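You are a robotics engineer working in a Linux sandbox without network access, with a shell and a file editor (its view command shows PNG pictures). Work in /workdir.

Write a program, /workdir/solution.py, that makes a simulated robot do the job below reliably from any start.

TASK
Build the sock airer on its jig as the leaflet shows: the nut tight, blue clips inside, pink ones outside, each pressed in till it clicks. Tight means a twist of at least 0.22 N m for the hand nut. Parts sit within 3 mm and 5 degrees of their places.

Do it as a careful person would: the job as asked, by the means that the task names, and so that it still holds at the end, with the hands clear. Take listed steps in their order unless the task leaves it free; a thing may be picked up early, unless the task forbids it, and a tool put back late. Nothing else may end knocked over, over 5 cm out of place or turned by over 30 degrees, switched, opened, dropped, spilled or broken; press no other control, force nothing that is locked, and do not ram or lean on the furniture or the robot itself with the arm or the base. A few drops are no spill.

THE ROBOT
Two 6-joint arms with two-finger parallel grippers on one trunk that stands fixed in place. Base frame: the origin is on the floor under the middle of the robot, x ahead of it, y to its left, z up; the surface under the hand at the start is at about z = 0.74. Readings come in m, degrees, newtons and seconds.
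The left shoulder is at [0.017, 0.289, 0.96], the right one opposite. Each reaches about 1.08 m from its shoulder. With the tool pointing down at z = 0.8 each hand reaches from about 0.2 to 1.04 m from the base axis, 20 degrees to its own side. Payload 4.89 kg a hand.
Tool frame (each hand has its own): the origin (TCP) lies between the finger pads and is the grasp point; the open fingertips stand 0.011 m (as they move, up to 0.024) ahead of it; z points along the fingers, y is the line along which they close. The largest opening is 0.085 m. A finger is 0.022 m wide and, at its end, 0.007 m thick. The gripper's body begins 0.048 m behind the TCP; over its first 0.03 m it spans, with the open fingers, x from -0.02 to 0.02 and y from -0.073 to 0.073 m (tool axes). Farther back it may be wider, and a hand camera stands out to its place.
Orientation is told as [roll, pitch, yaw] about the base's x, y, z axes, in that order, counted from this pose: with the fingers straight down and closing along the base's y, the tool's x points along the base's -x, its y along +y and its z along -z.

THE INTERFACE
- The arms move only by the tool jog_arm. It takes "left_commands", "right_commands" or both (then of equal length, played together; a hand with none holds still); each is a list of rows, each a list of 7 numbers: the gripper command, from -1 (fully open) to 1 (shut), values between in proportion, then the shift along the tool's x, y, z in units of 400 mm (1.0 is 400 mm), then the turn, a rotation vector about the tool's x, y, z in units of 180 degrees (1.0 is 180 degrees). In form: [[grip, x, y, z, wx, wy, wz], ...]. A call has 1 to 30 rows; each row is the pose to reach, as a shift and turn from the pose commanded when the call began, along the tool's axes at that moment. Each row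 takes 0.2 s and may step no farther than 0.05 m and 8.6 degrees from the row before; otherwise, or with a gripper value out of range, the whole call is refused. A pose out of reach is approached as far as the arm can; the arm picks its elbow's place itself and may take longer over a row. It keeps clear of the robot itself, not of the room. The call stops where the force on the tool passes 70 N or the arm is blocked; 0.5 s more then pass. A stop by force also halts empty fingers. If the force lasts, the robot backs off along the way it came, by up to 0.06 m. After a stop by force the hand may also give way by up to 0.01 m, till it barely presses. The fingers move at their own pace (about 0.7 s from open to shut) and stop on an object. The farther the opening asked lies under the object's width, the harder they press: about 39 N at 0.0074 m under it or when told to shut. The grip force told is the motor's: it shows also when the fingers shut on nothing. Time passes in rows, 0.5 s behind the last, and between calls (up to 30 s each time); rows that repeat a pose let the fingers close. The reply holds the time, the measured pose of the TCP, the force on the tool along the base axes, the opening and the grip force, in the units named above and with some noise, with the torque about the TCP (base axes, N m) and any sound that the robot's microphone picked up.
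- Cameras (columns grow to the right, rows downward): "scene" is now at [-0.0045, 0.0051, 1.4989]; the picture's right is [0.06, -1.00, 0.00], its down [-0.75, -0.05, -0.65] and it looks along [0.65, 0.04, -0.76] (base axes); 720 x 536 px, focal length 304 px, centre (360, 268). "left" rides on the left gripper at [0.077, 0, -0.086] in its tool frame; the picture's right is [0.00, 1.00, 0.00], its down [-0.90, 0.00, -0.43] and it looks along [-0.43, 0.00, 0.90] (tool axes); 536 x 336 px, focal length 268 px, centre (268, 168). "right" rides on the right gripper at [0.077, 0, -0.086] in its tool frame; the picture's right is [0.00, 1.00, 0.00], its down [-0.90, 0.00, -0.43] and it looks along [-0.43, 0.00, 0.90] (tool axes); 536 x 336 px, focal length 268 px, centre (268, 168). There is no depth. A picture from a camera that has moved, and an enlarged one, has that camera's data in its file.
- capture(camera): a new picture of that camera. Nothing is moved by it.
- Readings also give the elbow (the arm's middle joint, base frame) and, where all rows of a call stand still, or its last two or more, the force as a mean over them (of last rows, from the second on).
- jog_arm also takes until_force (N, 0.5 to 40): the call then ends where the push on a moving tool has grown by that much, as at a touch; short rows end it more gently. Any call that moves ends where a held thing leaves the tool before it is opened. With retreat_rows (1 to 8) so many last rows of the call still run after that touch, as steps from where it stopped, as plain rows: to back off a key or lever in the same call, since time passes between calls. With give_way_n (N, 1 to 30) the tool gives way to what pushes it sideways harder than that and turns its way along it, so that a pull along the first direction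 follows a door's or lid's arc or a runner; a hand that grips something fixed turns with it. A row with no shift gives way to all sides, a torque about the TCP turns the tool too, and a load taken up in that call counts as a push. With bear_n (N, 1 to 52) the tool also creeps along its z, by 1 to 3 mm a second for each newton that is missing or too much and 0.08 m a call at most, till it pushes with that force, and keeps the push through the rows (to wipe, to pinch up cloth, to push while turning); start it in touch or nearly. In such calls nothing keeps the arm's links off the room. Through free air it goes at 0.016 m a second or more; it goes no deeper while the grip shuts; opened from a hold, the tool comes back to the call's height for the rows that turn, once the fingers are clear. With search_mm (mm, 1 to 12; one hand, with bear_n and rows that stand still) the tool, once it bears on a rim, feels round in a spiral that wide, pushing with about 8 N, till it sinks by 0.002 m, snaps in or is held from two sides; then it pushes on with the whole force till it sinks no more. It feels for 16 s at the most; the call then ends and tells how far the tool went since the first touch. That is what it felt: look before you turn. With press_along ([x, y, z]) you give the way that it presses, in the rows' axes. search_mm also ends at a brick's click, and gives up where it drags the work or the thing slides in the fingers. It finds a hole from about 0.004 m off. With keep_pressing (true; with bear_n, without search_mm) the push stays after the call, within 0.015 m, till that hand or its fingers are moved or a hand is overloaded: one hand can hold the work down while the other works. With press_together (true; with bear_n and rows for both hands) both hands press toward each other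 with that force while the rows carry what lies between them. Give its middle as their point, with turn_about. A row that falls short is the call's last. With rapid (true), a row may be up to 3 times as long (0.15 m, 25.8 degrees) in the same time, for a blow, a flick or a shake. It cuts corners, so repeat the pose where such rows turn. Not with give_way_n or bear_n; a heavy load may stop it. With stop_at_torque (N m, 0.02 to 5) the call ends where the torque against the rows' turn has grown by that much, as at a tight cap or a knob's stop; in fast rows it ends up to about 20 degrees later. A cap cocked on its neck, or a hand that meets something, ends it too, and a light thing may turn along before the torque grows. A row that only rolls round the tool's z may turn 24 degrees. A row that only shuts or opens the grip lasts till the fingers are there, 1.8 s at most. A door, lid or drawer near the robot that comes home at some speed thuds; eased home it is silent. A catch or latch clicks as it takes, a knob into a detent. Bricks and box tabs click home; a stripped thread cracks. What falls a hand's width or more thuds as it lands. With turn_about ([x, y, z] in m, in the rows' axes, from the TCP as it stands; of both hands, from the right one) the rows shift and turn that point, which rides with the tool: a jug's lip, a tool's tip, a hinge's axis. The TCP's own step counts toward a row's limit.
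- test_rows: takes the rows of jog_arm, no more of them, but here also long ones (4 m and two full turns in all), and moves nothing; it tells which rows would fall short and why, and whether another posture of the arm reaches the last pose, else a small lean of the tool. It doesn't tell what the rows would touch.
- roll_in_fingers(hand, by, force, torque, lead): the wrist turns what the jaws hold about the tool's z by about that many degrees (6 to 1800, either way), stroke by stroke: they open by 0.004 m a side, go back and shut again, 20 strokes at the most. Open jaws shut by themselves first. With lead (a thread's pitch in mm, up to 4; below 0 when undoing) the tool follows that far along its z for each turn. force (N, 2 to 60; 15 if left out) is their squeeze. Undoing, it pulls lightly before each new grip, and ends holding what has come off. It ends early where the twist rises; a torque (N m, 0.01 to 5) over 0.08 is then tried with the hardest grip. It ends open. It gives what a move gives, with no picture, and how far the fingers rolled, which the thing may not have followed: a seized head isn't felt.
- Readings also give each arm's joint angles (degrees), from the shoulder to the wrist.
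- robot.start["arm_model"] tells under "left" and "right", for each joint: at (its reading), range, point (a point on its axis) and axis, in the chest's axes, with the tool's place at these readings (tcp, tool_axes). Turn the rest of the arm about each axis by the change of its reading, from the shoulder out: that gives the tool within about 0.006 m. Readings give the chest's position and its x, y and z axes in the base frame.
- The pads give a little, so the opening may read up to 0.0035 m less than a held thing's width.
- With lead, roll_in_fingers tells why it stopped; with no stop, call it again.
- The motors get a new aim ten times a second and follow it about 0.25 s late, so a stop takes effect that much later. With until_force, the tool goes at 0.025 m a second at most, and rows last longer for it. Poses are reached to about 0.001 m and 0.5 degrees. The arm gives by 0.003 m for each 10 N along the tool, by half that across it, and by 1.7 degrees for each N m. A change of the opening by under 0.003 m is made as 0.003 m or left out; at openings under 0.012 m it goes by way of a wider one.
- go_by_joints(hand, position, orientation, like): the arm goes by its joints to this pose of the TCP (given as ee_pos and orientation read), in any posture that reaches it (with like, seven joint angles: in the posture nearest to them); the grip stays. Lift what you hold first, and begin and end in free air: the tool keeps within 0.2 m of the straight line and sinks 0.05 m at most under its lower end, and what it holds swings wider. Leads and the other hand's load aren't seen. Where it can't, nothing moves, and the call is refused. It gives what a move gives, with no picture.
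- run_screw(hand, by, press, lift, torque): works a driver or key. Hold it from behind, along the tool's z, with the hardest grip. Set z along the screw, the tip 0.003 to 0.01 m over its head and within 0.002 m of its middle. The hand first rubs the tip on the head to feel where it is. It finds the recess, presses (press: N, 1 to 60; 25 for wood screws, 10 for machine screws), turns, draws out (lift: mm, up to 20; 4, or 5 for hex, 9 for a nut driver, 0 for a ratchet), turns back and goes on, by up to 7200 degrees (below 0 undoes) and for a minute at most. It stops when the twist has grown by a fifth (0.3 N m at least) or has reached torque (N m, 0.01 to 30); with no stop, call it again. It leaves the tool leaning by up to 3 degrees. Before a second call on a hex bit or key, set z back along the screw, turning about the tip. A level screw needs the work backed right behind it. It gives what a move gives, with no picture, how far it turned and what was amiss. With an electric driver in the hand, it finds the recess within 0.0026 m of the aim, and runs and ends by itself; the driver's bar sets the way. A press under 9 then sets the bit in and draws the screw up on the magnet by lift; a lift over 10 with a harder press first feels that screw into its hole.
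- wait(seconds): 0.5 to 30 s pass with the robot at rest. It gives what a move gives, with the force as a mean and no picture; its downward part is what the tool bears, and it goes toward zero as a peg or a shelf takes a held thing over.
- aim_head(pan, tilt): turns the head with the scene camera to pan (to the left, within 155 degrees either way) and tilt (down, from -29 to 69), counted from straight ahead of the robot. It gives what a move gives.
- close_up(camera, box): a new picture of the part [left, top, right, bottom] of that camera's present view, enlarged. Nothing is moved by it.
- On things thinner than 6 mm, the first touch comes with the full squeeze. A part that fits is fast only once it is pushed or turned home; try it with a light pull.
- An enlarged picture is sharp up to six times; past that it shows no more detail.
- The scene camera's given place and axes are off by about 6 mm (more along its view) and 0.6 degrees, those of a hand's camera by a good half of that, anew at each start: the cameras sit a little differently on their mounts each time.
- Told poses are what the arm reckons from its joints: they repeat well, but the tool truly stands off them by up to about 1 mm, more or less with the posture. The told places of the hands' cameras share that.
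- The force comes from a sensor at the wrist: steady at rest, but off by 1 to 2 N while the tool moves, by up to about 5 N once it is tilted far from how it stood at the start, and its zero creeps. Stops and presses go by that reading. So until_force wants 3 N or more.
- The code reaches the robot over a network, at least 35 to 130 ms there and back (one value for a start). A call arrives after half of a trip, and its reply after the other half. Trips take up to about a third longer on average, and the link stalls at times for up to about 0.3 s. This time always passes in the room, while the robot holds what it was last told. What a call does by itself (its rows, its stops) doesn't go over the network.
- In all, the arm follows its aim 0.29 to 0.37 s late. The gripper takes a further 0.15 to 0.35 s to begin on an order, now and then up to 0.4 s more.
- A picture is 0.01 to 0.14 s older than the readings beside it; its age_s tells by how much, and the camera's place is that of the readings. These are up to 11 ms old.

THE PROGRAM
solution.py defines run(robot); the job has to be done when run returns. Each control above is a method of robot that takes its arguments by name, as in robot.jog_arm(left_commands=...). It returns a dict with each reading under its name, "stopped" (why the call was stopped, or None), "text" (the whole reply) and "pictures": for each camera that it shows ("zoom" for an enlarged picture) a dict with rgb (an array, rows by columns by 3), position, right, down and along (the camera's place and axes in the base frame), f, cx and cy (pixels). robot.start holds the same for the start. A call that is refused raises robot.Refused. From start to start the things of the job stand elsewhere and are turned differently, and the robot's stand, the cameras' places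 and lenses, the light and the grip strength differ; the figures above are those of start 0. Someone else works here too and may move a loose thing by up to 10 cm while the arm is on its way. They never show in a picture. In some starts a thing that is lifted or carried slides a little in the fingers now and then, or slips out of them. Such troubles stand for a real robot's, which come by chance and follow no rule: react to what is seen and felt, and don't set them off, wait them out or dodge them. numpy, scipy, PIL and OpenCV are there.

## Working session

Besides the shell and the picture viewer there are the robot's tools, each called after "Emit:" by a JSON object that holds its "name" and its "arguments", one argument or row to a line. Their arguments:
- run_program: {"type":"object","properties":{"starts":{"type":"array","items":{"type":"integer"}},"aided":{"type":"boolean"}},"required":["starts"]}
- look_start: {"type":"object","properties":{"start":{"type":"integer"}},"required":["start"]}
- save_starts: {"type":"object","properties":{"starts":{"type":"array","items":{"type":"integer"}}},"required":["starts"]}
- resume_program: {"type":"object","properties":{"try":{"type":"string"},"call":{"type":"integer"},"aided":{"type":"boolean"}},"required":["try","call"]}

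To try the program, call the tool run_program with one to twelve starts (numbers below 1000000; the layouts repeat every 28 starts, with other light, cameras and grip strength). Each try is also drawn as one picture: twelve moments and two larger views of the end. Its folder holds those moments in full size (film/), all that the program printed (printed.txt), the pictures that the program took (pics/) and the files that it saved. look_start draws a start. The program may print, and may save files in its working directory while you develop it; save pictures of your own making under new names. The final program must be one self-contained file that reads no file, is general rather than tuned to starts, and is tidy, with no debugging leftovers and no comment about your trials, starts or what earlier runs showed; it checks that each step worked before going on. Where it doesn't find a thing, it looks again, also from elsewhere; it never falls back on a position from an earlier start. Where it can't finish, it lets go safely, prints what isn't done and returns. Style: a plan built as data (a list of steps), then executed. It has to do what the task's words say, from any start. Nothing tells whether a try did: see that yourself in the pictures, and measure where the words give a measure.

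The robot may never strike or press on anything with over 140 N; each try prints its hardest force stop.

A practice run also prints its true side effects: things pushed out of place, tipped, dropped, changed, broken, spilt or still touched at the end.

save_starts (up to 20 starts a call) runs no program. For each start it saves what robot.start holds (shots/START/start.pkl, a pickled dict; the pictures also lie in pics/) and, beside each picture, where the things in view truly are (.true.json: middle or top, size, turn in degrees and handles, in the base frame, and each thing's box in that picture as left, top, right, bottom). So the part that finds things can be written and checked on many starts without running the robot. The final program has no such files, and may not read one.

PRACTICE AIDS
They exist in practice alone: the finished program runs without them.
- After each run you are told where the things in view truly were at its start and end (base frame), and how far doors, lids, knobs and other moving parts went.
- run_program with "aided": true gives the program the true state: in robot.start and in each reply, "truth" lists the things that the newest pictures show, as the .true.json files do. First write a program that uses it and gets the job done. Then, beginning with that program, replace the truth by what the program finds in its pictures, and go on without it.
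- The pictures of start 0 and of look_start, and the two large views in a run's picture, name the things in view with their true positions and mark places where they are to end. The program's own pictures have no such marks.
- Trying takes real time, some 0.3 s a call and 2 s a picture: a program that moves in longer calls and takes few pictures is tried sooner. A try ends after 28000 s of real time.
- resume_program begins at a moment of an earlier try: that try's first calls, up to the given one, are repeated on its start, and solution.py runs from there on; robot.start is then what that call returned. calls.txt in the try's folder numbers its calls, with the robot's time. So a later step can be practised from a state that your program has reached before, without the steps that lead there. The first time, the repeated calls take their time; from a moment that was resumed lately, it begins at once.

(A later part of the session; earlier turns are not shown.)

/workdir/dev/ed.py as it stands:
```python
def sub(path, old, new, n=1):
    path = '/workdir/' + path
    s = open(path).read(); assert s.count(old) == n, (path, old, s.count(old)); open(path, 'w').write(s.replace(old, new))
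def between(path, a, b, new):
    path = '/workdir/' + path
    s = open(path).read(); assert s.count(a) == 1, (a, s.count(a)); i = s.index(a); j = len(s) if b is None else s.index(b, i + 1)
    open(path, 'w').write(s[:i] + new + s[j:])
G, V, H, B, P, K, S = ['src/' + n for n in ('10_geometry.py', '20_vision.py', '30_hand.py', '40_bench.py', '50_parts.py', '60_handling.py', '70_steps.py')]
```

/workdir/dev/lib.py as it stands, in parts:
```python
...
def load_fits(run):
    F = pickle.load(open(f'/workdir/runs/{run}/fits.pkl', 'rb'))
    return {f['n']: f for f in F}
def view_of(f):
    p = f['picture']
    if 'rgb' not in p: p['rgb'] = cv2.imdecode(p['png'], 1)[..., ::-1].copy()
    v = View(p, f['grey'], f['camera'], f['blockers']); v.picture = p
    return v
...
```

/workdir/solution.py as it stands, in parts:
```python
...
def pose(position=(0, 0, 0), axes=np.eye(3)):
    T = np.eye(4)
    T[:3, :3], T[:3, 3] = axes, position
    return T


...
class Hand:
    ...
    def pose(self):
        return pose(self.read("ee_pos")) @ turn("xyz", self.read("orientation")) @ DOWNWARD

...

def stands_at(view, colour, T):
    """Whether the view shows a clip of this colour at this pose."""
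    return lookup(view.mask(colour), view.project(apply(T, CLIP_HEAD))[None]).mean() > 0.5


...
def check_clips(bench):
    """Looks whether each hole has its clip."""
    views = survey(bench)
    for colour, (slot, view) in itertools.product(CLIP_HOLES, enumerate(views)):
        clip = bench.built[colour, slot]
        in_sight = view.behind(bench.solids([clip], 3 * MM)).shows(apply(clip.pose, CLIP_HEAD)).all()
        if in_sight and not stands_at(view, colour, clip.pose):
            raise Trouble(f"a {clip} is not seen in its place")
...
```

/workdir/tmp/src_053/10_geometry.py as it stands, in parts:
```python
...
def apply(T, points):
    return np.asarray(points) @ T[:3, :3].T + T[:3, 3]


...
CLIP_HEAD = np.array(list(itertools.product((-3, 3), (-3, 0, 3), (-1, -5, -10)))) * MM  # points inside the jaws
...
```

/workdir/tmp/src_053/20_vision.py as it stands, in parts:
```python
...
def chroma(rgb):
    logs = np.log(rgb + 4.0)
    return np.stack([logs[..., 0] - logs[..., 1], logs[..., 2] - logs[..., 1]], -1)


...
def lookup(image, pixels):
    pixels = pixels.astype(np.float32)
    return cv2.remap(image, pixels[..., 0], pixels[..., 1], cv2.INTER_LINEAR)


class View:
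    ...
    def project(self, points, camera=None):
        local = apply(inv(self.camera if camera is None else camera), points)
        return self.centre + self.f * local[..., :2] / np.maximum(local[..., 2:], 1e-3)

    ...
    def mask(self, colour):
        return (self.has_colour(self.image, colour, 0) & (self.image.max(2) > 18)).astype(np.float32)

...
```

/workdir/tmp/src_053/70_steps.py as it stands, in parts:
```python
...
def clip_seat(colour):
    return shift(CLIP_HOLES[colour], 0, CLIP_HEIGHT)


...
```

View /workdir/tmp/a.png

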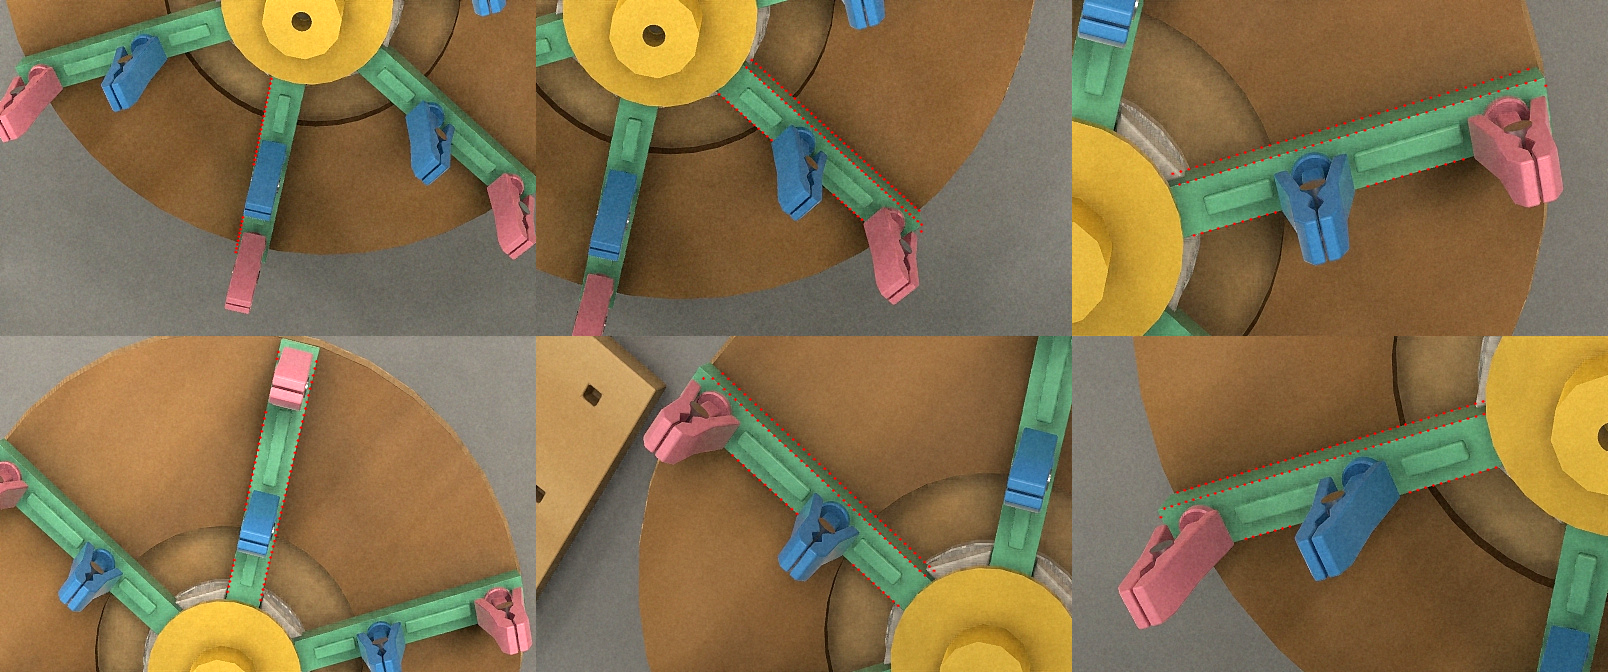

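```bash
cd /workdir && python - <<'E'
import sys; sys.path.insert(0,'dev')
from lib import *
fs=load_fits('053_start210')
for n in range(208,220):
    v=view_of(fs[n])
    for c in ('blue','pink'):
        T=fs[n]['R']@clip_seat(c); px=v.project(apply(T,CLIP_HEAD))[None]
        rgb=lookup(v.image,px)[0]
        print(n,c,round(float(lookup(v.mask(c),px).mean()),2), np.median(chroma(rgb)-v.grey,0), np.median(rgb,0), end=' | ')
    print(v.grey)
E
```

```text
208 blue 1.0 [-0.626  0.359] [ 43.451  80.796 107.144] | 208 pink 1.0 [0.541 0.136] [138.491  76.855  81.921] | [ 0.027 -0.075]
209 blue 0.83 [-0.588  0.369] [ 42.644  76.701 103.988] | 209 pink 0.83 [0.533 0.14 ] [132.517  73.544  78.109] | [ 0.027 -0.075]
210 blue 1.0 [-0.694  0.388] [ 46.87   95.371 132.799] | 210 pink 1.0 [0.518 0.149] [169.509  97.294 106.078] | [ 0.027 -0.075]
211 blue 0.83 [-0.598  0.354] [ 64.295 120.558 164.723] | 211 pink 1.0 [0.471 0.13 ] [172.312 105.38  109.865] | [ 0.027 -0.075]
212 blue 0.42 [-0.189  0.204] [66.322 72.612 86.983] | 212 pink 1.0 [0.498 0.107] [134.11   74.1    76.797] | [ 0.027 -0.075]
213 blue 1.0 [-0.633  0.375] [ 44.387  81.894 115.256] | 213 pink 1.0 [0.547 0.133] [146.066  80.741  84.102] | [ 0.027 -0.075]
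214 blue 1.0 [-0.601  0.36 ] [ 41.471  80.006 107.194] | 214 pink 1.0 [0.532 0.129] [141.244  78.465  85.272] | [ 0.027 -0.075]
215 blue 0.83 [-0.655  0.367] [ 49.384  93.083 126.522] | 215 pink 0.87 [0.529 0.132] [159.369  89.434  95.528] | [ 0.027 -0.075]
216 blue 1.0 [-0.695  0.386] [ 52.06  105.611 145.661] | 216 pink 1.0 [0.52  0.143] [182.749 104.699 113.161] | [ 0.027 -0.075]
217 blue 0.82 [-0.591  0.359] [ 62.51  115.184 155.76 ] | 217 pink 1.0 [0.471 0.134] [160.61   98.122 101.966] | [ 0.027 -0.075]
218 blue 0.49 [-0.225  0.186] [63.848 76.281 92.959] | 218 pink 1.0 [0.493 0.108] [137.096  77.905  78.994] | [ 0.027 -0.075]
219 blue 1.0 [-0.646  0.373] [ 45.804  90.363 124.265] | 219 pink 1.0 [0.549 0.14 ] [148.378  81.034  85.873] | [ 0.027 -0.075]
```

```bash
cd /workdir && python - <<'E'
import sys; sys.path.insert(0,'dev')
from ed import *
sub(P,'''def stands_at(view, colour, T):
    """Whether the view shows a clip of this colour at this pose."""
    return lookup(view.mask(colour), view.project(apply(T, CLIP_HEAD))[None]).mean() > 0.5''','''def stands_at(view, colour, T, least=0.5):
    """Whether the view shows this colour on at least this share of the head of a clip at T."""
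    return lookup(view.mask(colour), view.project(apply(T, CLIP_HEAD))[None]).mean() > least''')
sub(S,'stands_at(view, colour, clip.pose):','stands_at(view, colour, clip.pose, 0.2):')
E
cat src/*.py > solution.py && python -c "import runpy; runpy.run_path('solution.py')" && cp solution.py tmp/solution_054.py && wc -l solution.py && grep -n -B3 '^# -------' solution.py | head -50; grep -niE "truth|debug|pickle|open\(|start [0-9]|todo" solution.py
```

```text
2023 solution.py
27-    """A hand cannot get to a place; nothing has moved."""
28-
29-
30:# ---------------------------------------------------------------- poses
--
91-    return pose(T[:3, 3]) @ turn("z", bearing(T[:3, 0]))
92-
93-
94:# ---------------------------------------------------------------- shapes
--
273-                [prism([(-12, 0), (250, 0), (165, 280), (145, 280)], -225, 225, turn("x", 90))])
274-
275-
276:# ---------------------------------------------------------------- pictures
--
531-    return found
532-
533-
534:# ---------------------------------------------------------------- the robot
--
754-        return View(picture, self.grey, whole.camera, whole.blockers)
755-
756-
757:# ---------------------------------------------------------------- the workplace
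--
1002-            bench.leaflet, bench.doubt = T, 0.0
1003-
1004-
1005:# ---------------------------------------------------------------- finding the parts
--
1240-            raise Trouble(f"a {colour} {shape.name} is not to be found")
1241-
1242-
1243:# ---------------------------------------------------------------- choosing grasps
--
1432-    return best
1433-
1434-
1435:# ---------------------------------------------------------------- handling
--
1774-    raise Trouble(f"no hand can take the {colour} {shape.name} to its place")
1775-
1776-
1777:# ---------------------------------------------------------------- the steps
--
1967-        in_sight = view.behind(bench.solids([clip], 3 * MM)).shows(apply(clip.pose, CLIP_HEAD)).all()
1968-        if in_sight and not stands_at(view, colour, clip.pose, 0.2):
1969-            raise Trouble(f"a {clip} is not seen in its place")
1970:# ---------------------------------------------------------------- the plan
```

Emit:
{"name": "run_program", "arguments": {
  "starts": [140,141,142,143,144,145,146,147,149,152,153,160]
}}

```text
start 140: the program ran to its end; ended at 1162 s after 521 calls; force stops 0; side effects: none; picture: runs/054_start140/film.png
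truly, at the start (base frame, m): airer arm middle [0.532, 0.097, 0.747], turned 12.0 degrees; airer arm middle [0.534, 0.321, 0.747], turned 52.0 degrees; airer arm middle [0.792, 0.173, 0.747], turned 30.0 degrees; airer arm middle [0.595, 0.425, 0.747], turned 19.0 degrees; airer arm middle [0.734, 0.382, 0.747], turned -66.0 degrees; airer arm middle [0.865, 0.344, 0.747], turned -91.0 degrees; sock clip middle [0.754, -0.408, 0.778], turned -11.0 degrees; sock clip middle [0.703, -0.398, 0.778], turned -11.0 degrees; sock clip middle [0.66, -0.343, 0.778], turned -11.0 degrees; sock clip middle [0.762, -0.363, 0.778], turned -11.0 degrees; sock clip middle [0.678, -0.253, 0.778], turned -11.0 degrees; sock clip middle [0.669, -0.298, 0.778], turned -11.0 degrees; sock clip middle [0.729, -0.263, 0.778], turned -11.0 degrees; sock clip middle [0.711, -0.353, 0.778], turned -11.0 degrees; sock clip middle [0.771, -0.318, 0.778], turned -11.0 degrees; sock clip middle [0.72, -0.308, 0.778], turned -11.0 degrees
truly, at the end (base frame, m): airer arm middle [0.795, -0.01, 0.825], turned 30.0 degrees; airer arm middle [0.655, -0.009, 0.825], turned 150.0 degrees; airer arm middle [0.794, -0.091, 0.825], turned -30.0 degrees; airer arm middle [0.725, -0.131, 0.825], turned -90.0 degrees; airer arm middle [0.654, -0.09, 0.825], turned -150.0 degrees; airer arm middle [0.725, 0.031, 0.825], turned 90.0 degrees; sock clip middle [0.725, -0.128, 0.854], turned 91.0 degrees; sock clip middle [0.657, -0.089, 0.854], turned 30.0 degrees; sock clip middle [0.725, 0.028, 0.854], turned 91.0 degrees; sock clip middle [0.658, -0.01, 0.854], turned -30.0 degrees; sock clip middle [0.792, -0.089, 0.854], turned -30.0 degrees; sock clip middle [0.793, -0.011, 0.854], turned 30.0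 degrees; sock clip middle [0.839, 0.016, 0.854], turned 30.0 degrees; sock clip middle [0.61, -0.116, 0.854], turned 31.0 degrees; sock clip middle [0.611, 0.017, 0.854], turned -30.0 degrees; sock clip middle [0.725, 0.082, 0.854], turned 91.0 degrees
The airer is built.

start 141: the program ran to its end; ended at 1326 s after 586 calls; force stops 0; side effects: none; picture: runs/054_start141/film.png
truly, at the start (base frame, m): airer arm middle [0.713, 0.253, 0.747], turned -177.0 degrees; airer arm middle [0.62, 0.573, 0.747], turned 51.0 degrees; airer arm middle [0.655, 0.446, 0.747], turned 171.0 degrees; airer arm middle [0.741, 0.387, 0.747], turned -4.0 degrees; airer arm middle [0.519, 0.311, 0.747], turned 78.0 degrees; airer arm middle [0.775, 0.496, 0.747], turned -74.0 degrees; sock clip middle [0.838, -0.237, 0.778], turned 19.0 degrees; sock clip middle [0.789, -0.254, 0.778], turned 19.0 degrees; sock clip middle [0.725, -0.228, 0.778], turned 19.0 degrees; sock clip middle [0.823, -0.194, 0.778], turned 19.0 degrees; sock clip middle [0.695, -0.141, 0.778], turned 19.0 degrees; sock clip middle [0.71, -0.185, 0.778], turned 19.0 degrees; sock clip middle [0.744, -0.124, 0.778], turned 19.0 degrees; sock clip middle [0.774, -0.211, 0.778], turned 19.0 degrees; sock clip middle [0.808, -0.15, 0.778], turned 19.0 degrees; sock clip middle [0.759, -0.168, 0.778], turned 19.0 degrees
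truly, at the end (base frame, m): airer arm middle [0.726, -0.031, 0.825], turned -90.0 degrees; airer arm middle [0.656, 0.009, 0.825], turned -150.0 degrees; airer arm middle [0.725, 0.131, 0.825], turned 90.0 degrees; airer arm middle [0.795, 0.01, 0.825], turned -30.0 degrees; airer arm middle [0.796, 0.091, 0.825], turned 30.0 degrees; airer arm middle [0.655, 0.089, 0.825], turned 151.0 degrees; sock clip middle [0.726, -0.028, 0.854], turned 90.0 degrees; sock clip middle [0.658, 0.011, 0.854], turned 30.0 degrees; sock clip middle [0.658, 0.088, 0.854], turned -29.0 degrees; sock clip middle [0.725, 0.128, 0.854], turned 91.0 degrees; sock clip middle [0.793, 0.011, 0.854], turned -30.0 degrees; sock clip middle [0.793, 0.09, 0.854], turned 30.0 degrees; sock clip middle [0.612, -0.016, 0.854], turned 30.0 degrees; sock clip middle [0.61, 0.114, 0.854], turned -29.0 degrees; sock clip middle [0.84, -0.015, 0.854], turned -30.0 degrees; sock clip middle [0.84, 0.117, 0.854], turned 30.0 degrees
The airer is built.

start 142: the program ran to its end; ended at 1111 s after 488 calls; force stops 0; side effects: none; picture: runs/054_start142/film.png
truly, at the start (base frame, m): airer arm middle [0.782, 0.242, 0.747], turned -33.0 degrees; airer arm middle [0.818, 0.489, 0.747], turned 16.0 degrees; airer arm middle [0.644, 0.389, 0.747], turned -83.0 degrees; airer arm middle [0.785, 0.346, 0.747], turned -25.0 degrees; airer arm middle [0.762, 0.438, 0.747], turned 2.0 degrees; airer arm middle [0.578, 0.133, 0.747], turned -119.0 degrees; sock clip middle [0.956, -0.239, 0.778], turned 17.0 degrees; sock clip middle [0.906, -0.254, 0.778], turned 17.0 degrees; sock clip middle [0.843, -0.225, 0.778], turned 17.0 degrees; sock clip middle [0.943, -0.195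, 0.778], turned 17.0 degrees; sock clip middle [0.817, -0.137, 0.778], turned 17.0 degrees; sock clip middle [0.83, -0.181, 0.778], turned 17.0 degrees; sock clip middle [0.866, -0.122, 0.778], turned 17.0 degrees; sock clip middle [0.893, -0.21, 0.778], turned 17.0 degrees; sock clip middle [0.93, -0.151, 0.778], turned 17.0 degrees; sock clip middle [0.88, -0.166, 0.778], turned 17.0 degrees
truly, at the end (base frame, m): airer arm middle [0.845, 0.009, 0.825], turned -30.0 degrees; airer arm middle [0.774, -0.031, 0.825], turned -91.0 degrees; airer arm middle [0.706, 0.091, 0.825], turned 149.0 degrees; airer arm middle [0.846, 0.09, 0.825], turned 30.0 degrees; airer arm middle [0.705, 0.01, 0.825], turned -150.0 degrees; airer arm middle [0.776, 0.131, 0.825], turned 90.0 degrees; sock clip middle [0.774, -0.028, 0.854], turned 89.0 degrees; sock clip middle [0.708, 0.012, 0.854], turned 30.0 degrees; sock clip middle [0.842, 0.01, 0.854], turned -30.0 degrees; sock clip middle [0.709, 0.09, 0.854], turned -31.0 degrees; sock clip middle [0.844, 0.088, 0.854], turned 30.0 degrees; sock clip middle [0.776, 0.128, 0.854], turned 90.0 degrees; sock clip middle [0.889, -0.017, 0.854], turned -30.0 degrees; sock clip middle [0.661, -0.015, 0.854], turned 30.0 degrees; sock clip middle [0.776, 0.182, 0.854], turned 90.0 degrees; sock clip middle [0.662, 0.117, 0.854], turned -31.0 degrees
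The airer is built.

start 143: the program ran to its end; ended at 1163 s after 547 calls; force stops 0; side effects: none; picture: runs/054_start143/film.png
truly, at the start (base frame, m): airer arm middle [0.696, 0.263, 0.747], turned 21.0 degrees; airer arm middle [0.597, 0.408, 0.747], turned -10.0 degrees; airer arm middle [0.475, 0.15, 0.747], turned -14.0 degrees; airer arm middle [0.638, 0.553, 0.747], turned -165.0 degrees; airer arm middle [0.754, 0.425, 0.747], turned 52.0 degrees; airer arm middle [0.57, 0.478, 0.747], turned -172.0 degrees; sock clip middle [0.828, -0.273, 0.778], turned -34.0 degrees; sock clip middle [0.785, -0.244, 0.778], turned -34.0 degrees; sock clip middle [0.768, -0.176, 0.778], turned -34.0 degrees; sock clip middle [0.854, -0.235, 0.778], turned -34.0 degrees; sock clip middle [0.82, -0.1, 0.778], turned -34.0 degrees; sock clip middle [0.794, -0.138, 0.778], turned -34.0 degrees; sock clip middle [0.862, -0.13, 0.778], turned -34.0 degrees; sock clip middle [0.811, -0.206, 0.778], turned -34.0 degrees; sock clip middle [0.879, -0.197, 0.778], turned -34.0 degrees; sock clip middle [0.837, -0.168, 0.778], turned -34.0 degrees
truly, at the end (base frame, m): airer arm middle [0.746, 0.089, 0.825], turned 29.0 degrees; airer arm middle [0.604, 0.01, 0.825], turned -151.0 degrees; airer arm middle [0.676, 0.131, 0.825], turned 90.0 degrees; airer arm middle [0.745, 0.008, 0.825], turned -31.0 degrees; airer arm middle [0.674, -0.031, 0.825], turned -91.0 degrees; airer arm middle [0.606, 0.092, 0.825], turned 149.0 degrees; sock clip middle [0.742, 0.01, 0.854], turned -31.0 degrees; sock clip middle [0.607, 0.012, 0.854], turned 29.0 degrees; sock clip middle [0.609, 0.09, 0.854], turned -32.0 degrees; sock clip middle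 [0.674, -0.028, 0.854], turned -91.0 degrees; sock clip middle [0.744, 0.088, 0.854], turned 29.0 degrees; sock clip middle [0.676, 0.128, 0.854], turned -90.0 degrees; sock clip middle [0.791, 0.114, 0.854], turned 29.0 degrees; sock clip middle [0.56, -0.014, 0.854], turned 29.0 degrees; sock clip middle [0.673, -0.082, 0.854], turned -91.0 degrees; sock clip middle [0.676, 0.182, 0.854], turned -90.0 degrees
The airer is built.

start 144: the program ran to its end; ended at 1125 s after 540 calls; force stops 0; side effects: none; picture: runs/054_start144/film.png
truly, at the start (base frame, m): airer arm middle [0.537, 0.1, 0.747], turned 4.0 degrees; airer arm middle [0.677, 0.156, 0.747], turned 14.0 degrees; airer arm middle [0.596, 0.277, 0.747], turned -1.0 degrees; airer arm middle [0.71, 0.227, 0.747], turned 13.0 degrees; airer arm middle [0.45, 0.029, 0.747], turned -23.0 degrees; airer arm middle [0.712, 0.368, 0.747], turned -51.0 degrees; sock clip middle [0.788, -0.36, 0.778], turned 34.0 degrees; sock clip middle [0.746, -0.389, 0.778], turned 34.0 degrees; sock clip middle [0.677, -0.381, 0.778], turned 34.0 degrees; sock clip middle [0.762, -0.322, 0.778], turned 34.0 degrees; sock clip middle [0.625, -0.305, 0.778], turned 34.0 degrees; sock clip middle [0.651, -0.343, 0.778], turned 34.0 degrees; sock clip middle [0.668, -0.276, 0.778], turned 34.0 degrees; sock clip middle [0.72, -0.351, 0.778], turned 34.0 degrees; sock clip middle [0.736, -0.284, 0.778], turned 34.0 degrees; sock clip middle [0.694, -0.313, 0.778], turned 34.0 degrees
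truly, at the end (base frame, m): airer arm middle [0.625, -0.019, 0.825], turned 90.0 degrees; airer arm middle [0.696, -0.059, 0.825], turned 30.0 degrees; airer arm middle [0.625, -0.181, 0.825], turned -90.0 degrees; airer arm middle [0.556, -0.141, 0.825], turned -150.0 degrees; airer arm middle [0.555, -0.06, 0.825], turned 150.0 degrees; airer arm middle [0.695, -0.14, 0.825], turned -30.0 degrees; sock clip middle [0.692, -0.139, 0.854], turned -30.0 degrees; sock clip middle [0.625, -0.178, 0.854], turned 90.0 degrees; sock clip middle [0.558, -0.139, 0.854], turned 31.0 degrees; sock clip middle [0.558, -0.061, 0.854], turned -30.0 degrees; sock clip middle [0.693, -0.061, 0.854], turned 30.0 degrees; sock clip middle [0.625, -0.022, 0.854], turned 90.0 degrees; sock clip middle [0.626, 0.032, 0.854], turned 90.0 degrees; sock clip middle [0.511, -0.166, 0.854], turned 31.0 degrees; sock clip middle [0.74, -0.034, 0.854], turned 30.0 degrees; sock clip middle [0.511, -0.035, 0.854], turned 151.0 degrees
The airer is built.

start 145: the program ran to its end; ended at 1347 s after 587 calls; force stops 0; side effects: none; picture: runs/054_start145/film.png
truly, at the start (base frame, m): airer arm middle [0.829, 0.167, 0.747], turned -4.0 degrees; airer arm middle [0.847, 0.313, 0.747], turned -80.0 degrees; airer arm middle [0.779, 0.274, 0.747], turned -87.0 degrees; airer arm middle [0.587, 0.338, 0.747], turned 18.0 degrees; airer arm middle [0.651, 0.202, 0.747], turned -144.0 degrees; airer arm middle [0.688, 0.443, 0.747], turned -67.0 degrees; sock clip middle [0.694, -0.308, 0.778], turned -37.0 degrees; sock clip middle [0.653, -0.277, 0.778], turned -37.0 degrees; sock clip middle [0.638, -0.209, 0.778], turned -37.0 degrees; sock clip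 middle [0.722, -0.271, 0.778], turned -37.0 degrees; sock clip middle [0.693, -0.135, 0.778], turned -37.0 degrees; sock clip middle [0.666, -0.172, 0.778], turned -37.0 degrees; sock clip middle [0.735, -0.166, 0.778], turned -37.0 degrees; sock clip middle [0.68, -0.24, 0.778], turned -37.0 degrees; sock clip middle [0.749, -0.234, 0.778], turned -37.0 degrees; sock clip middle [0.708, -0.203, 0.778], turned -37.0 degrees
truly, at the end (base frame, m): airer arm middle [0.774, -0.081, 0.825], turned -90.0 degrees; airer arm middle [0.705, 0.041, 0.825], turned 150.0 degrees; airer arm middle [0.846, 0.04, 0.825], turned 31.0 degrees; airer arm middle [0.775, 0.081, 0.825], turned 91.0 degrees; airer arm middle [0.845, -0.041, 0.825], turned -30.0 degrees; airer arm middle [0.705, -0.041, 0.825], turned -149.0 degrees; sock clip middle [0.707, -0.039, 0.854], turned 31.0 degrees; sock clip middle [0.708, 0.039, 0.854], turned -30.0 degrees; sock clip middle [0.843, 0.039, 0.854], turned 31.0 degrees; sock clip middle [0.775, 0.078, 0.854], turned -89.0 degrees; sock clip middle [0.774, -0.078, 0.854], turned -90.0 degrees; sock clip middle [0.842, -0.039, 0.854], turned -30.0 degrees; sock clip middle [0.774, -0.132, 0.854], turned -91.0 degrees; sock clip middle [0.661, 0.066, 0.854], turned -29.0 degrees; sock clip middle [0.661, -0.067, 0.854], turned 30.0 degrees; sock clip middle [0.774, 0.132, 0.854], turned -89.0 degrees
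start the nut: stopped in row 6 (right hand): the held thing left the tool; the commanded pose is now the measured one
The airer is built.

start 146: the program ran to its end; ended at 971 s after 433 calls; force stops 0; side effects: none; picture: runs/054_start146/film.png
truly, at the start (base frame, m): airer arm middle [0.555, 0.156, 0.747], turned -141.0 degrees; airer arm middle [0.739, 0.062, 0.747], turned 100.0 degrees; airer arm middle [0.664, 0.123, 0.747], turned 94.0 degrees; airer arm middle [0.596, 0.237, 0.747], turned 3.0 degrees; airer arm middle [0.616, 0.347, 0.747], turned -96.0 degrees; airer arm middle [0.548, 0.424, 0.747], turned 70.0 degrees; sock clip middle [0.731, -0.453, 0.778], turned -10.0 degrees; sock clip middle [0.679, -0.444, 0.778], turned -10.0 degrees; sock clip middle [0.636, -0.389, 0.778], turned -10.0 degrees; sock clip middle [0.739, -0.408, 0.778], turned -10.0 degrees; sock clip middle [0.652, -0.299, 0.778], turned -10.0 degrees; sock clip middle [0.644, -0.344, 0.778], turned -10.0 degrees; sock clip middle [0.704, -0.308, 0.778], turned -10.0 degrees; sock clip middle [0.688, -0.398, 0.778], turned -10.0 degrees; sock clip middle [0.747, -0.362, 0.778], turned -10.0 degrees; sock clip middle [0.696, -0.353, 0.778], turned -10.0 degrees
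truly, at the end (base frame, m): airer arm middle [0.554, -0.139, 0.825], turned -150.0 degrees; airer arm middle [0.695, -0.061, 0.825], turned 29.0 degrees; airer arm middle [0.626, -0.019, 0.825], turned 89.0 degrees; airer arm middle [0.555, -0.059, 0.825], turned 150.0 degrees; airer arm middle [0.624, -0.181, 0.825], turned -90.0 degrees; airer arm middle [0.695, -0.141, 0.825], turned -30.0 degrees; sock clip middle [0.692, -0.14, 0.854], turned -30.0 degrees; sock clip middle [0.624, -0.178, 0.854], turned 90.0 degrees; sock clip middle [0.558, -0.061, 0.854], turned -30.0 degrees; sock clip middle [0.557, -0.138, 0.854], turned 30.0 degrees; sock clip middle [0.693, -0.062, 0.854], turned 29.0 degrees; sock clip middle [0.626, -0.022, 0.854], turned 89.0 degrees; sock clip middle [0.74, -0.036, 0.854], turned 29.0 degrees; sock clip middle [0.51, -0.165, 0.854], turned 30.0 degrees; sock clip middle [0.625, -0.232, 0.854], turned -90.0 degrees; sock clip middle [0.511, -0.034, 0.854], turned -30.0 degrees
The airer is built.

start 147: the program ran to its end; ended at 1137 s after 492 calls; force stops 0; side effects: none; picture: runs/054_start147/film.png
truly, at the start (base frame, m): airer arm middle [0.688, 0.349, 0.747], turned -12.0 degrees; airer arm middle [0.877, 0.137, 0.747], turned 40.0 degrees; airer arm middle [0.764, 0.231, 0.747], turned 8.0 degrees; airer arm middle [0.91, 0.28, 0.747], turned 28.0 degrees; airer arm middle [0.675, 0.086, 0.747], turned 57.0 degrees; airer arm middle [0.789, 0.419, 0.747], turned 78.0 degrees; sock clip middle [0.807, -0.415, 0.778], turned -13.0 degrees; sock clip middle [0.756, -0.404, 0.778], turned -13.0 degrees; sock clip middle [0.716, -0.347, 0.778], turned -13.0 degrees; sock clip middle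 [0.817, -0.37, 0.778], turned -13.0 degrees; sock clip middle [0.736, -0.258, 0.778], turned -13.0 degrees; sock clip middle [0.726, -0.303, 0.778], turned -13.0 degrees; sock clip middle [0.787, -0.269, 0.778], turned -13.0 degrees; sock clip middle [0.766, -0.359, 0.778], turned -13.0 degrees; sock clip middle [0.827, -0.326, 0.778], turned -13.0 degrees; sock clip middle [0.777, -0.314, 0.778], turned -13.0 degrees
truly, at the end (base frame, m): airer arm middle [0.824, -0.131, 0.825], turned -90.0 degrees; airer arm middle [0.826, 0.031, 0.825], turned 90.0 degrees; airer arm middle [0.895, -0.091, 0.825], turned -30.0 degrees; airer arm middle [0.754, -0.091, 0.825], turned -150.0 degrees; airer arm middle [0.755, -0.009, 0.825], turned 150.0 degrees; airer arm middle [0.895, -0.01, 0.825], turned 30.0 degrees; sock clip middle [0.824, -0.128, 0.854], turned 90.0 degrees; sock clip middle [0.757, -0.089, 0.854], turned 30.0 degrees; sock clip middle [0.826, 0.028, 0.854], turned 90.0 degrees; sock clip middle [0.758, -0.011, 0.854], turned -30.0 degrees; sock clip middle [0.892, -0.089, 0.854], turned -29.0 degrees; sock clip middle [0.893, -0.011, 0.854], turned 29.0 degrees; sock clip middle [0.939, -0.116, 0.854], turned -30.0 degrees; sock clip middle [0.71, -0.116, 0.854], turned 30.0 degrees; sock clip middle [0.711, 0.017, 0.854], turned -30.0 degrees; sock clip middle [0.94, 0.015, 0.854], turned -150.0 degrees
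fit arm 2: the green arm did not come up
The airer is built.

start 149: the program ran to its end; ended at 2202 s after 1055 calls; force stops 0; side effects: none; picture: runs/054_start149/film.png
truly, at the start (base frame, m): airer arm middle [0.575, 0.164, 0.747], turned 171.0 degrees; airer arm middle [0.787, 0.206, 0.747], turned 147.0 degrees; airer arm middle [0.815, 0.277, 0.747], turned 2.0 degrees; airer arm middle [0.959, -0.037, 0.747], turned -32.0 degrees; airer arm middle [0.723, 0.373, 0.747], turned 153.0 degrees; airer arm middle [0.841, 0.394, 0.747], turned -114.0 degrees; sock clip middle [0.795, -0.349, 0.778], turned -15.0 degrees; sock clip middle [0.744, -0.336, 0.778], turned -15.0 degrees; sock clip middle [0.706, -0.278, 0.778], turned -15.0 degrees; sock clip middle [0.806, -0.305, 0.778], turned -15.0 degrees; sock clip middle [0.729, -0.189, 0.778], turned -15.0 degrees; sock clip middle [0.717, -0.234, 0.778], turned -15.0 degrees; sock clip middle [0.779, -0.203, 0.778], turned -15.0 degrees; sock clip middle [0.756, -0.292, 0.778], turned -15.0 degrees; sock clip middle [0.818, -0.26, 0.778], turned -15.0 degrees; sock clip middle [0.767, -0.247, 0.778], turned -15.0 degrees
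truly, at the end (base frame, m): airer arm middle [0.705, 0.04, 0.825], turned 151.0 degrees; airer arm middle [0.846, 0.04, 0.825], turned 30.0 degrees; airer arm middle [0.775, 0.081, 0.825], turned 91.0 degrees; airer arm middle [0.845, -0.041, 0.825], turned -29.0 degrees; airer arm middle [0.705, -0.041, 0.825], turned -149.0 degrees; airer arm middle [0.774, -0.081, 0.825], turned -90.0 degrees; sock clip middle [0.842, -0.039, 0.854], turned -29.0 degrees; sock clip middle [0.774, -0.078, 0.854], turned 90.0 degrees; sock clip middle [0.707, 0.039, 0.854], turned 150.0 degrees; sock clip middle [0.707, -0.039, 0.854], turned 31.0 degrees; sock clip middle [0.843, 0.038, 0.854], turned 29.0 degrees; sock clip middle [0.775, 0.078, 0.854], turned 90.0 degrees; sock clip middle [0.774, 0.132, 0.854], turned 90.0 degrees; sock clip middle [0.661, -0.067, 0.854], turned 31.0 degrees; sock clip middle [0.775, -0.132, 0.854], turned -90.0 degrees; sock clip middle [0.66, 0.065, 0.854], turned -30.0 degrees
fit arm 6: the green arm is not made out in the fingers
fit blue clip 3: stopped in row 17 (right hand): the held thing left the tool; the commanded pose is now the measured one
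fit blue clip 3: the blue clip stops 7 mm over its seat
The airer is built.

start 152: the program ran to its end; ended at 1165 s after 517 calls; force stops 0; side effects: none; picture: runs/054_start152/film.png
truly, at the start (base frame, m): airer arm middle [0.612, 0.179, 0.747], turned 143.0 degrees; airer arm middle [0.78, 0.449, 0.747], turned -33.0 degrees; airer arm middle [0.625, 0.273, 0.747], turned 22.0 degrees; airer arm middle [0.653, 0.36, 0.747], turned 168.0 degrees; airer arm middle [0.884, 0.334, 0.747], turned 62.0 degrees; airer arm middle [0.772, 0.186, 0.747], turned -81.0 degrees; sock clip middle [0.776, -0.335, 0.778], turned 3.0 degrees; sock clip middle [0.724, -0.338, 0.778], turned 3.0 degrees; sock clip middle [0.669, -0.295, 0.778], turned 3.0 degrees; sock clip middle [0.773, -0.289, 0.778], turned 3.0 degrees; sock clip middle [0.664, -0.203, 0.778], turned 3.0 degrees; sock clip middle [0.667, -0.249, 0.778], turned 3.0 degrees; sock clip middle [0.716, -0.2, 0.778], turned 3.0 degrees; sock clip middle [0.721, -0.292, 0.778], turned 3.0 degrees; sock clip middle [0.771, -0.243, 0.778], turned 3.0 degrees; sock clip middle [0.719, -0.246, 0.778], turned 3.0 degrees
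truly, at the end (base frame, m): airer arm middle [0.845, 0.041, 0.825], turned 30.0 degrees; airer arm middle [0.774, -0.081, 0.825], turned -90.0 degrees; airer arm middle [0.775, 0.081, 0.825], turned 91.0 degrees; airer arm middle [0.706, 0.041, 0.825], turned 150.0 degrees; airer arm middle [0.704, -0.041, 0.825], turned -150.0 degrees; airer arm middle [0.845, -0.041, 0.825], turned -30.0 degrees; sock clip middle [0.774, -0.078, 0.854], turned 90.0 degrees; sock clip middle [0.707, -0.039, 0.854], turned 31.0 degrees; sock clip middle [0.708, 0.039, 0.854], turned -31.0 degrees; sock clip middle [0.843, 0.039, 0.854], turned 30.0 degrees; sock clip middle [0.842, -0.04, 0.854], turned -29.0 degrees; sock clip middle [0.775, 0.078, 0.854], turned 90.0 degrees; sock clip middle [0.889, 0.066, 0.854], turned 31.0 degrees; sock clip middle [0.773, -0.132, 0.854], turned 90.0 degrees; sock clip middle [0.66, -0.066, 0.854], turned 30.0 degrees; sock clip middle [0.661, 0.066, 0.854], turned -30.0 degrees
The airer is built.

start 153: the program ran to its end; ended at 1171 s after 493 calls; force stops 0; side effects: none; picture: runs/054_start153/film.png
truly, at the start (base frame, m): airer arm middle [0.523, 0.227, 0.747], turned 114.0 degrees; airer arm middle [0.665, 0.302, 0.747], turned 6.0 degrees; airer arm middle [0.697, 0.405, 0.747], turned 147.0 degrees; airer arm middle [0.804, 0.347, 0.747], turned -71.0 degrees; airer arm middle [0.752, 0.489, 0.747], turned 3.0 degrees; airer arm middle [0.488, 0.521, 0.747], turned 9.0 degrees; sock clip middle [0.652, -0.271, 0.778], turned -33.0 degrees; sock clip middle [0.608, -0.243, 0.778], turned -33.0 degrees; sock clip middle [0.59, -0.176, 0.778], turned -33.0 degrees; sock clip middle [0.677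, -0.232, 0.778], turned -33.0 degrees; sock clip middle [0.639, -0.099, 0.779], turned -33.0 degrees; sock clip middle [0.614, -0.137, 0.778], turned -33.0 degrees; sock clip middle [0.683, -0.126, 0.778], turned -33.0 degrees; sock clip middle [0.633, -0.204, 0.778], turned -33.0 degrees; sock clip middle [0.702, -0.193, 0.778], turned -33.0 degrees; sock clip middle [0.658, -0.165, 0.778], turned -33.0 degrees
truly, at the end (base frame, m): airer arm middle [0.675, 0.131, 0.825], turned 90.0 degrees; airer arm middle [0.746, 0.09, 0.825], turned 30.0 degrees; airer arm middle [0.606, 0.091, 0.825], turned 150.0 degrees; airer arm middle [0.605, 0.01, 0.825], turned -150.0 degrees; airer arm middle [0.674, -0.031, 0.825], turned -91.0 degrees; airer arm middle [0.745, 0.009, 0.825], turned -30.0 degrees; sock clip middle [0.674, -0.028, 0.854], turned -91.0 degrees; sock clip middle [0.607, 0.011, 0.854], turned 30.0 degrees; sock clip middle [0.675, 0.128, 0.854], turned -89.0 degrees; sock clip middle [0.608, 0.09, 0.854], turned -30.0 degrees; sock clip middle [0.742, 0.01, 0.854], turned -30.0 degrees; sock clip middle [0.743, 0.088, 0.854], turned 30.0 degrees; sock clip middle [0.79, 0.115, 0.854], turned 30.0 degrees; sock clip middle [0.56, -0.016, 0.854], turned 30.0 degrees; sock clip middle [0.673, -0.082, 0.854], turned -91.0 degrees; sock clip middle [0.561, 0.117, 0.854], turned -31.0 degrees
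The airer is built.

start 160: the program ran to its end; ended at 1281 s after 604 calls; force stops 0; side effects: none; picture: runs/054_start160/film.png
truly, at the start (base frame, m): airer arm middle [0.472, 0.208, 0.747], turned -81.0 degrees; airer arm middle [0.618, 0.28, 0.747], turned -33.0 degrees; airer arm middle [0.772, 0.344, 0.747], turned 1.0 degrees; airer arm middle [0.766, 0.445, 0.747], turned 84.0 degrees; airer arm middle [0.709, 0.608, 0.747], turned -4.0 degrees; airer arm middle [0.574, 0.497, 0.747], turned -14.0 degrees; sock clip middle [0.833, -0.189, 0.778], turned -16.0 degrees; sock clip middle [0.783, -0.175, 0.778], turned -16.0 degrees; sock clip middle [0.746, -0.116, 0.778], turned -16.0 degrees; sock clip middle [0.846, -0.145, 0.778], turned -16.0 degrees; sock clip middle [0.771, -0.028, 0.778], turned -16.0 degrees; sock clip middle [0.758, -0.072, 0.778], turned -16.0 degrees; sock clip middle [0.821, -0.042, 0.778], turned -16.0 degrees; sock clip middle [0.796, -0.13, 0.778], turned -16.0 degrees; sock clip middle [0.858, -0.1, 0.778], turned -16.0 degrees; sock clip middle [0.808, -0.086, 0.778], turned -16.0 degrees
truly, at the end (base frame, m): airer arm middle [0.605, 0.14, 0.825], turned 151.0 degrees; airer arm middle [0.745, 0.141, 0.825], turned 31.0 degrees; airer arm middle [0.675, 0.181, 0.825], turned 91.0 degrees; airer arm middle [0.605, 0.059, 0.825], turned -149.0 degrees; airer arm middle [0.745, 0.059, 0.825], turned -30.0 degrees; airer arm middle [0.675, 0.019, 0.825], turned -89.0 degrees; sock clip middle [0.675, 0.022, 0.854], turned 91.0 degrees; sock clip middle [0.608, 0.138, 0.854], turned -29.0 degrees; sock clip middle [0.675, 0.178, 0.854], turned 91.0 degrees; sock clip middle [0.608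, 0.061, 0.854], turned 31.0 degrees; sock clip middle [0.743, 0.061, 0.854], turned -30.0 degrees; sock clip middle [0.743, 0.139, 0.854], turned 30.0 degrees; sock clip middle [0.789, 0.167, 0.854], turned 31.0 degrees; sock clip middle [0.561, 0.033, 0.854], turned 32.0 degrees; sock clip middle [0.79, 0.034, 0.854], turned -30.0 degrees; sock clip middle [0.674, 0.232, 0.854], turned 91.0 degrees
The airer is built.
```

```bash
cd /workdir && cat dev/ends.py && ls runs/054_start149 runs/054_start149/film && python dev/ends.py 054 140 141 142 143 144 145 && cp tmp/a.png tmp/b.png && python dev/ends.py 054 146 147 149 152 153 160
```

```text
# ends.py RUN start... : the last six close-ups of each try, one row a try
import sys, glob, cv2, numpy as np, re
rows=[]
for s in sys.argv[2:]:
    fs=sorted(glob.glob(f'/workdir/runs/{sys.argv[1]}_start{s}/pics/*.png'), key=lambda f:int(re.findall(r'/(\d+)_[a-z]+\.png',f)[0]))[-6:]
    ims=[cv2.imread(f) for f in fs]; g=min(3,210/np.percentile(ims[0],99))
    row=np.hstack([cv2.resize((i*g).clip(0,255).astype(np.uint8),(255,160),interpolation=cv2.INTER_AREA) for i in ims]); cv2.putText(row,s,(4,18),0,0.7,(0,0,255),2); rows.append(row)
cv2.imwrite('/workdir/tmp/a.png',np.vstack(rows))
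runs/054_start149:
calls.txt
film
film.png
pics
printed.txt
solution.py

runs/054_start149/film:
00_0s.png
01_51s.png
02_102s.png
03_158s.png
04_251s.png
05_442s.png
06_676s.png
07_960s.png
08_1186s.png
09_1459s.png
10_1801s.png
11_2202s.png
```

View /workdir/tmp/b.png

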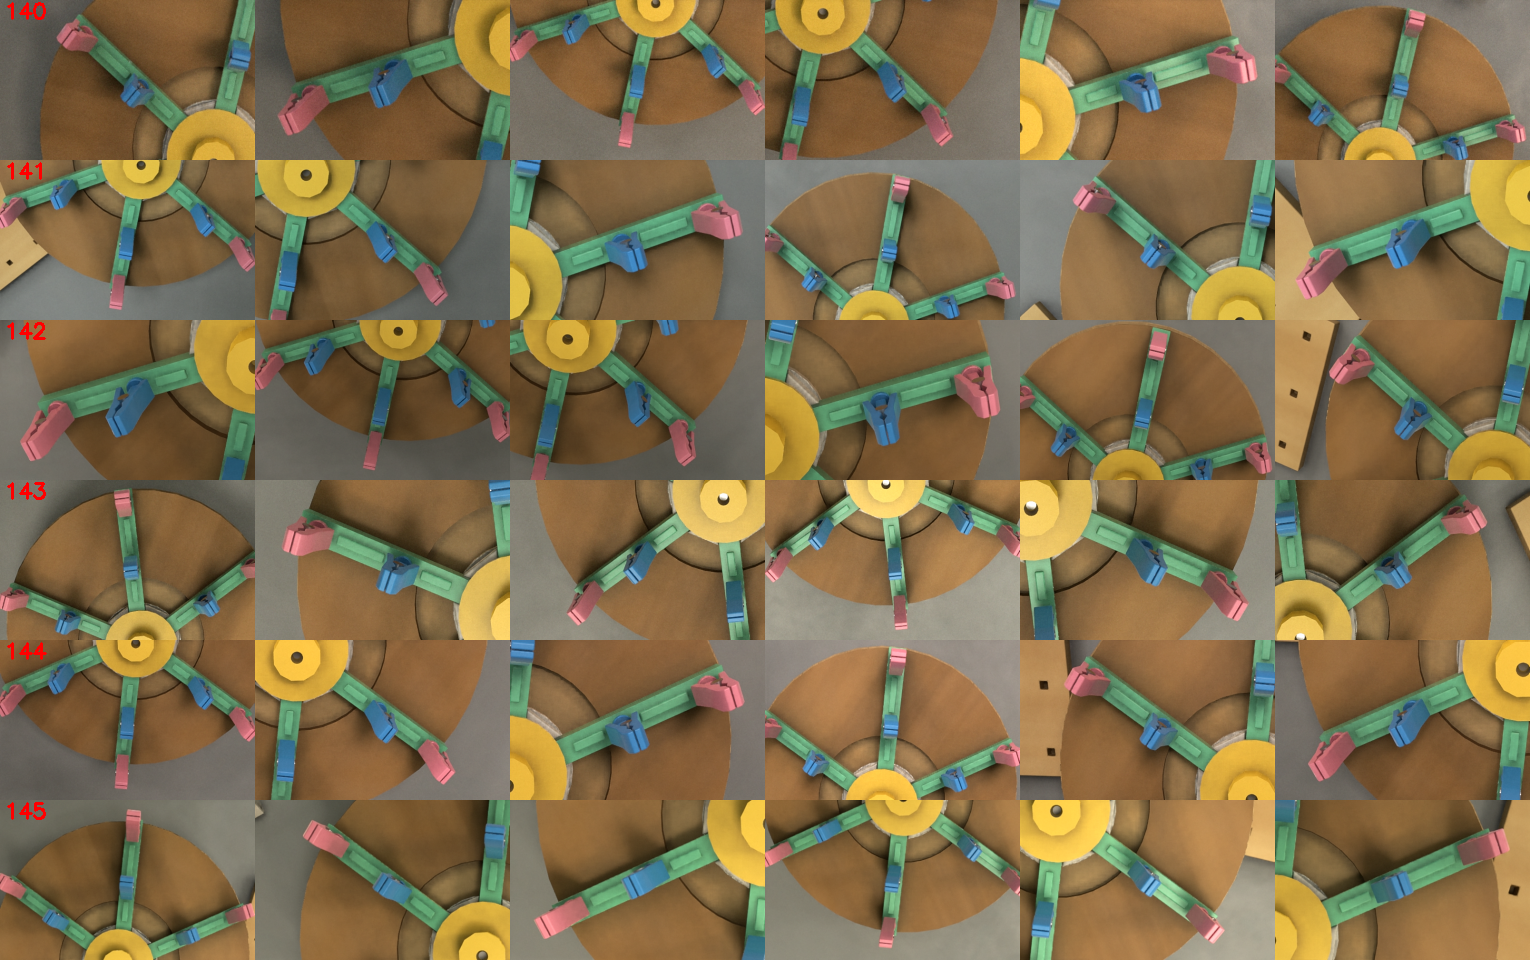

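View /workdir/tmp/a.png

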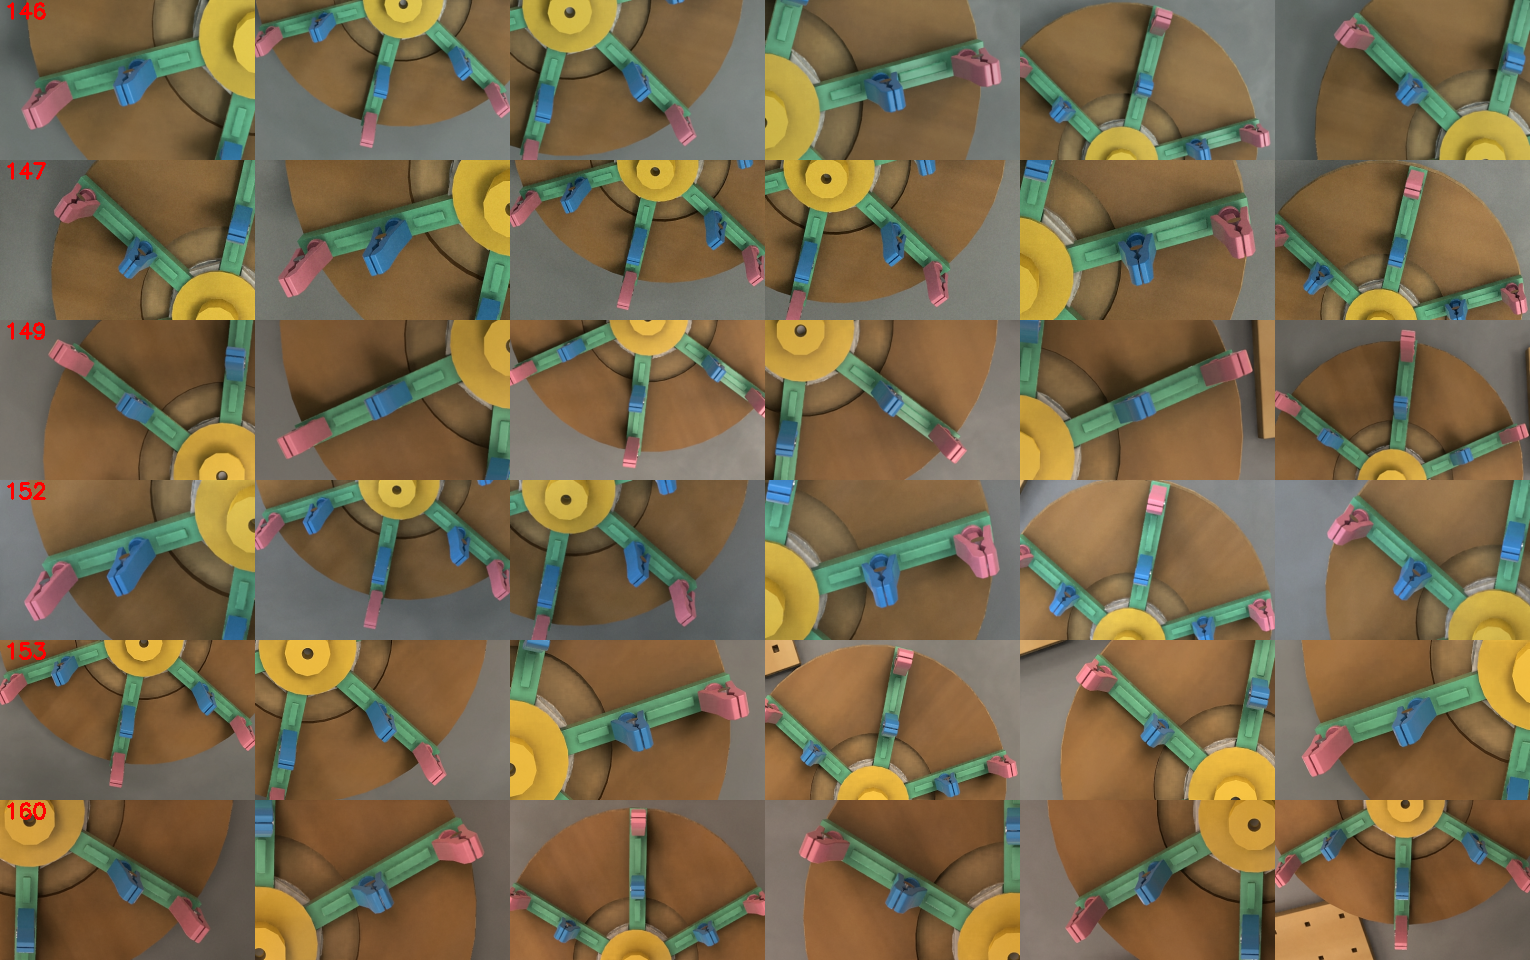

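```bash
cd /workdir && grep -m3 -n "roll_in" runs/054_start149/calls.txt | cut -c1-400; grep "roll_in" runs/054_start149/calls.txt | tail -1 | cut -c1-500; for r in runs/054_*; do echo $r rolls $(grep -c roll_in $r/calls.txt) torque-stops $(grep roll_in $r/calls.txt | grep -ci "stop") clicks $(grep -ciE "click|snap" $r/calls.txt) thuds $(grep -ci thud $r/calls.txt); done
```

```text
328:328 823.7 s roll_in_fingers
336:336 897.9 s roll_in_fingers
343:343 960.5 s roll_in_fingers
349 1007.7 s roll_in_fingers
runs/054_start140 rolls 4 torque-stops 0 clicks 0 thuds 0
runs/054_start141 rolls 4 torque-stops 0 clicks 0 thuds 0
runs/054_start142 rolls 4 torque-stops 0 clicks 0 thuds 0
runs/054_start143 rolls 4 torque-stops 0 clicks 0 thuds 0
runs/054_start144 rolls 4 torque-stops 0 clicks 0 thuds 0
runs/054_start145 rolls 4 torque-stops 0 clicks 0 thuds 0
runs/054_start146 rolls 4 torque-stops 0 clicks 0 thuds 0
runs/054_start147 rolls 4 torque-stops 0 clicks 0 thuds 0
runs/054_start149 rolls 4 torque-stops 0 clicks 0 thuds 0
runs/054_start152 rolls 4 torque-stops 0 clicks 0 thuds 0
runs/054_start153 rolls 4 torque-stops 0 clicks 0 thuds 0
runs/054_start160 rolls 4 torque-stops 0 clicks 0 thuds 0
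```

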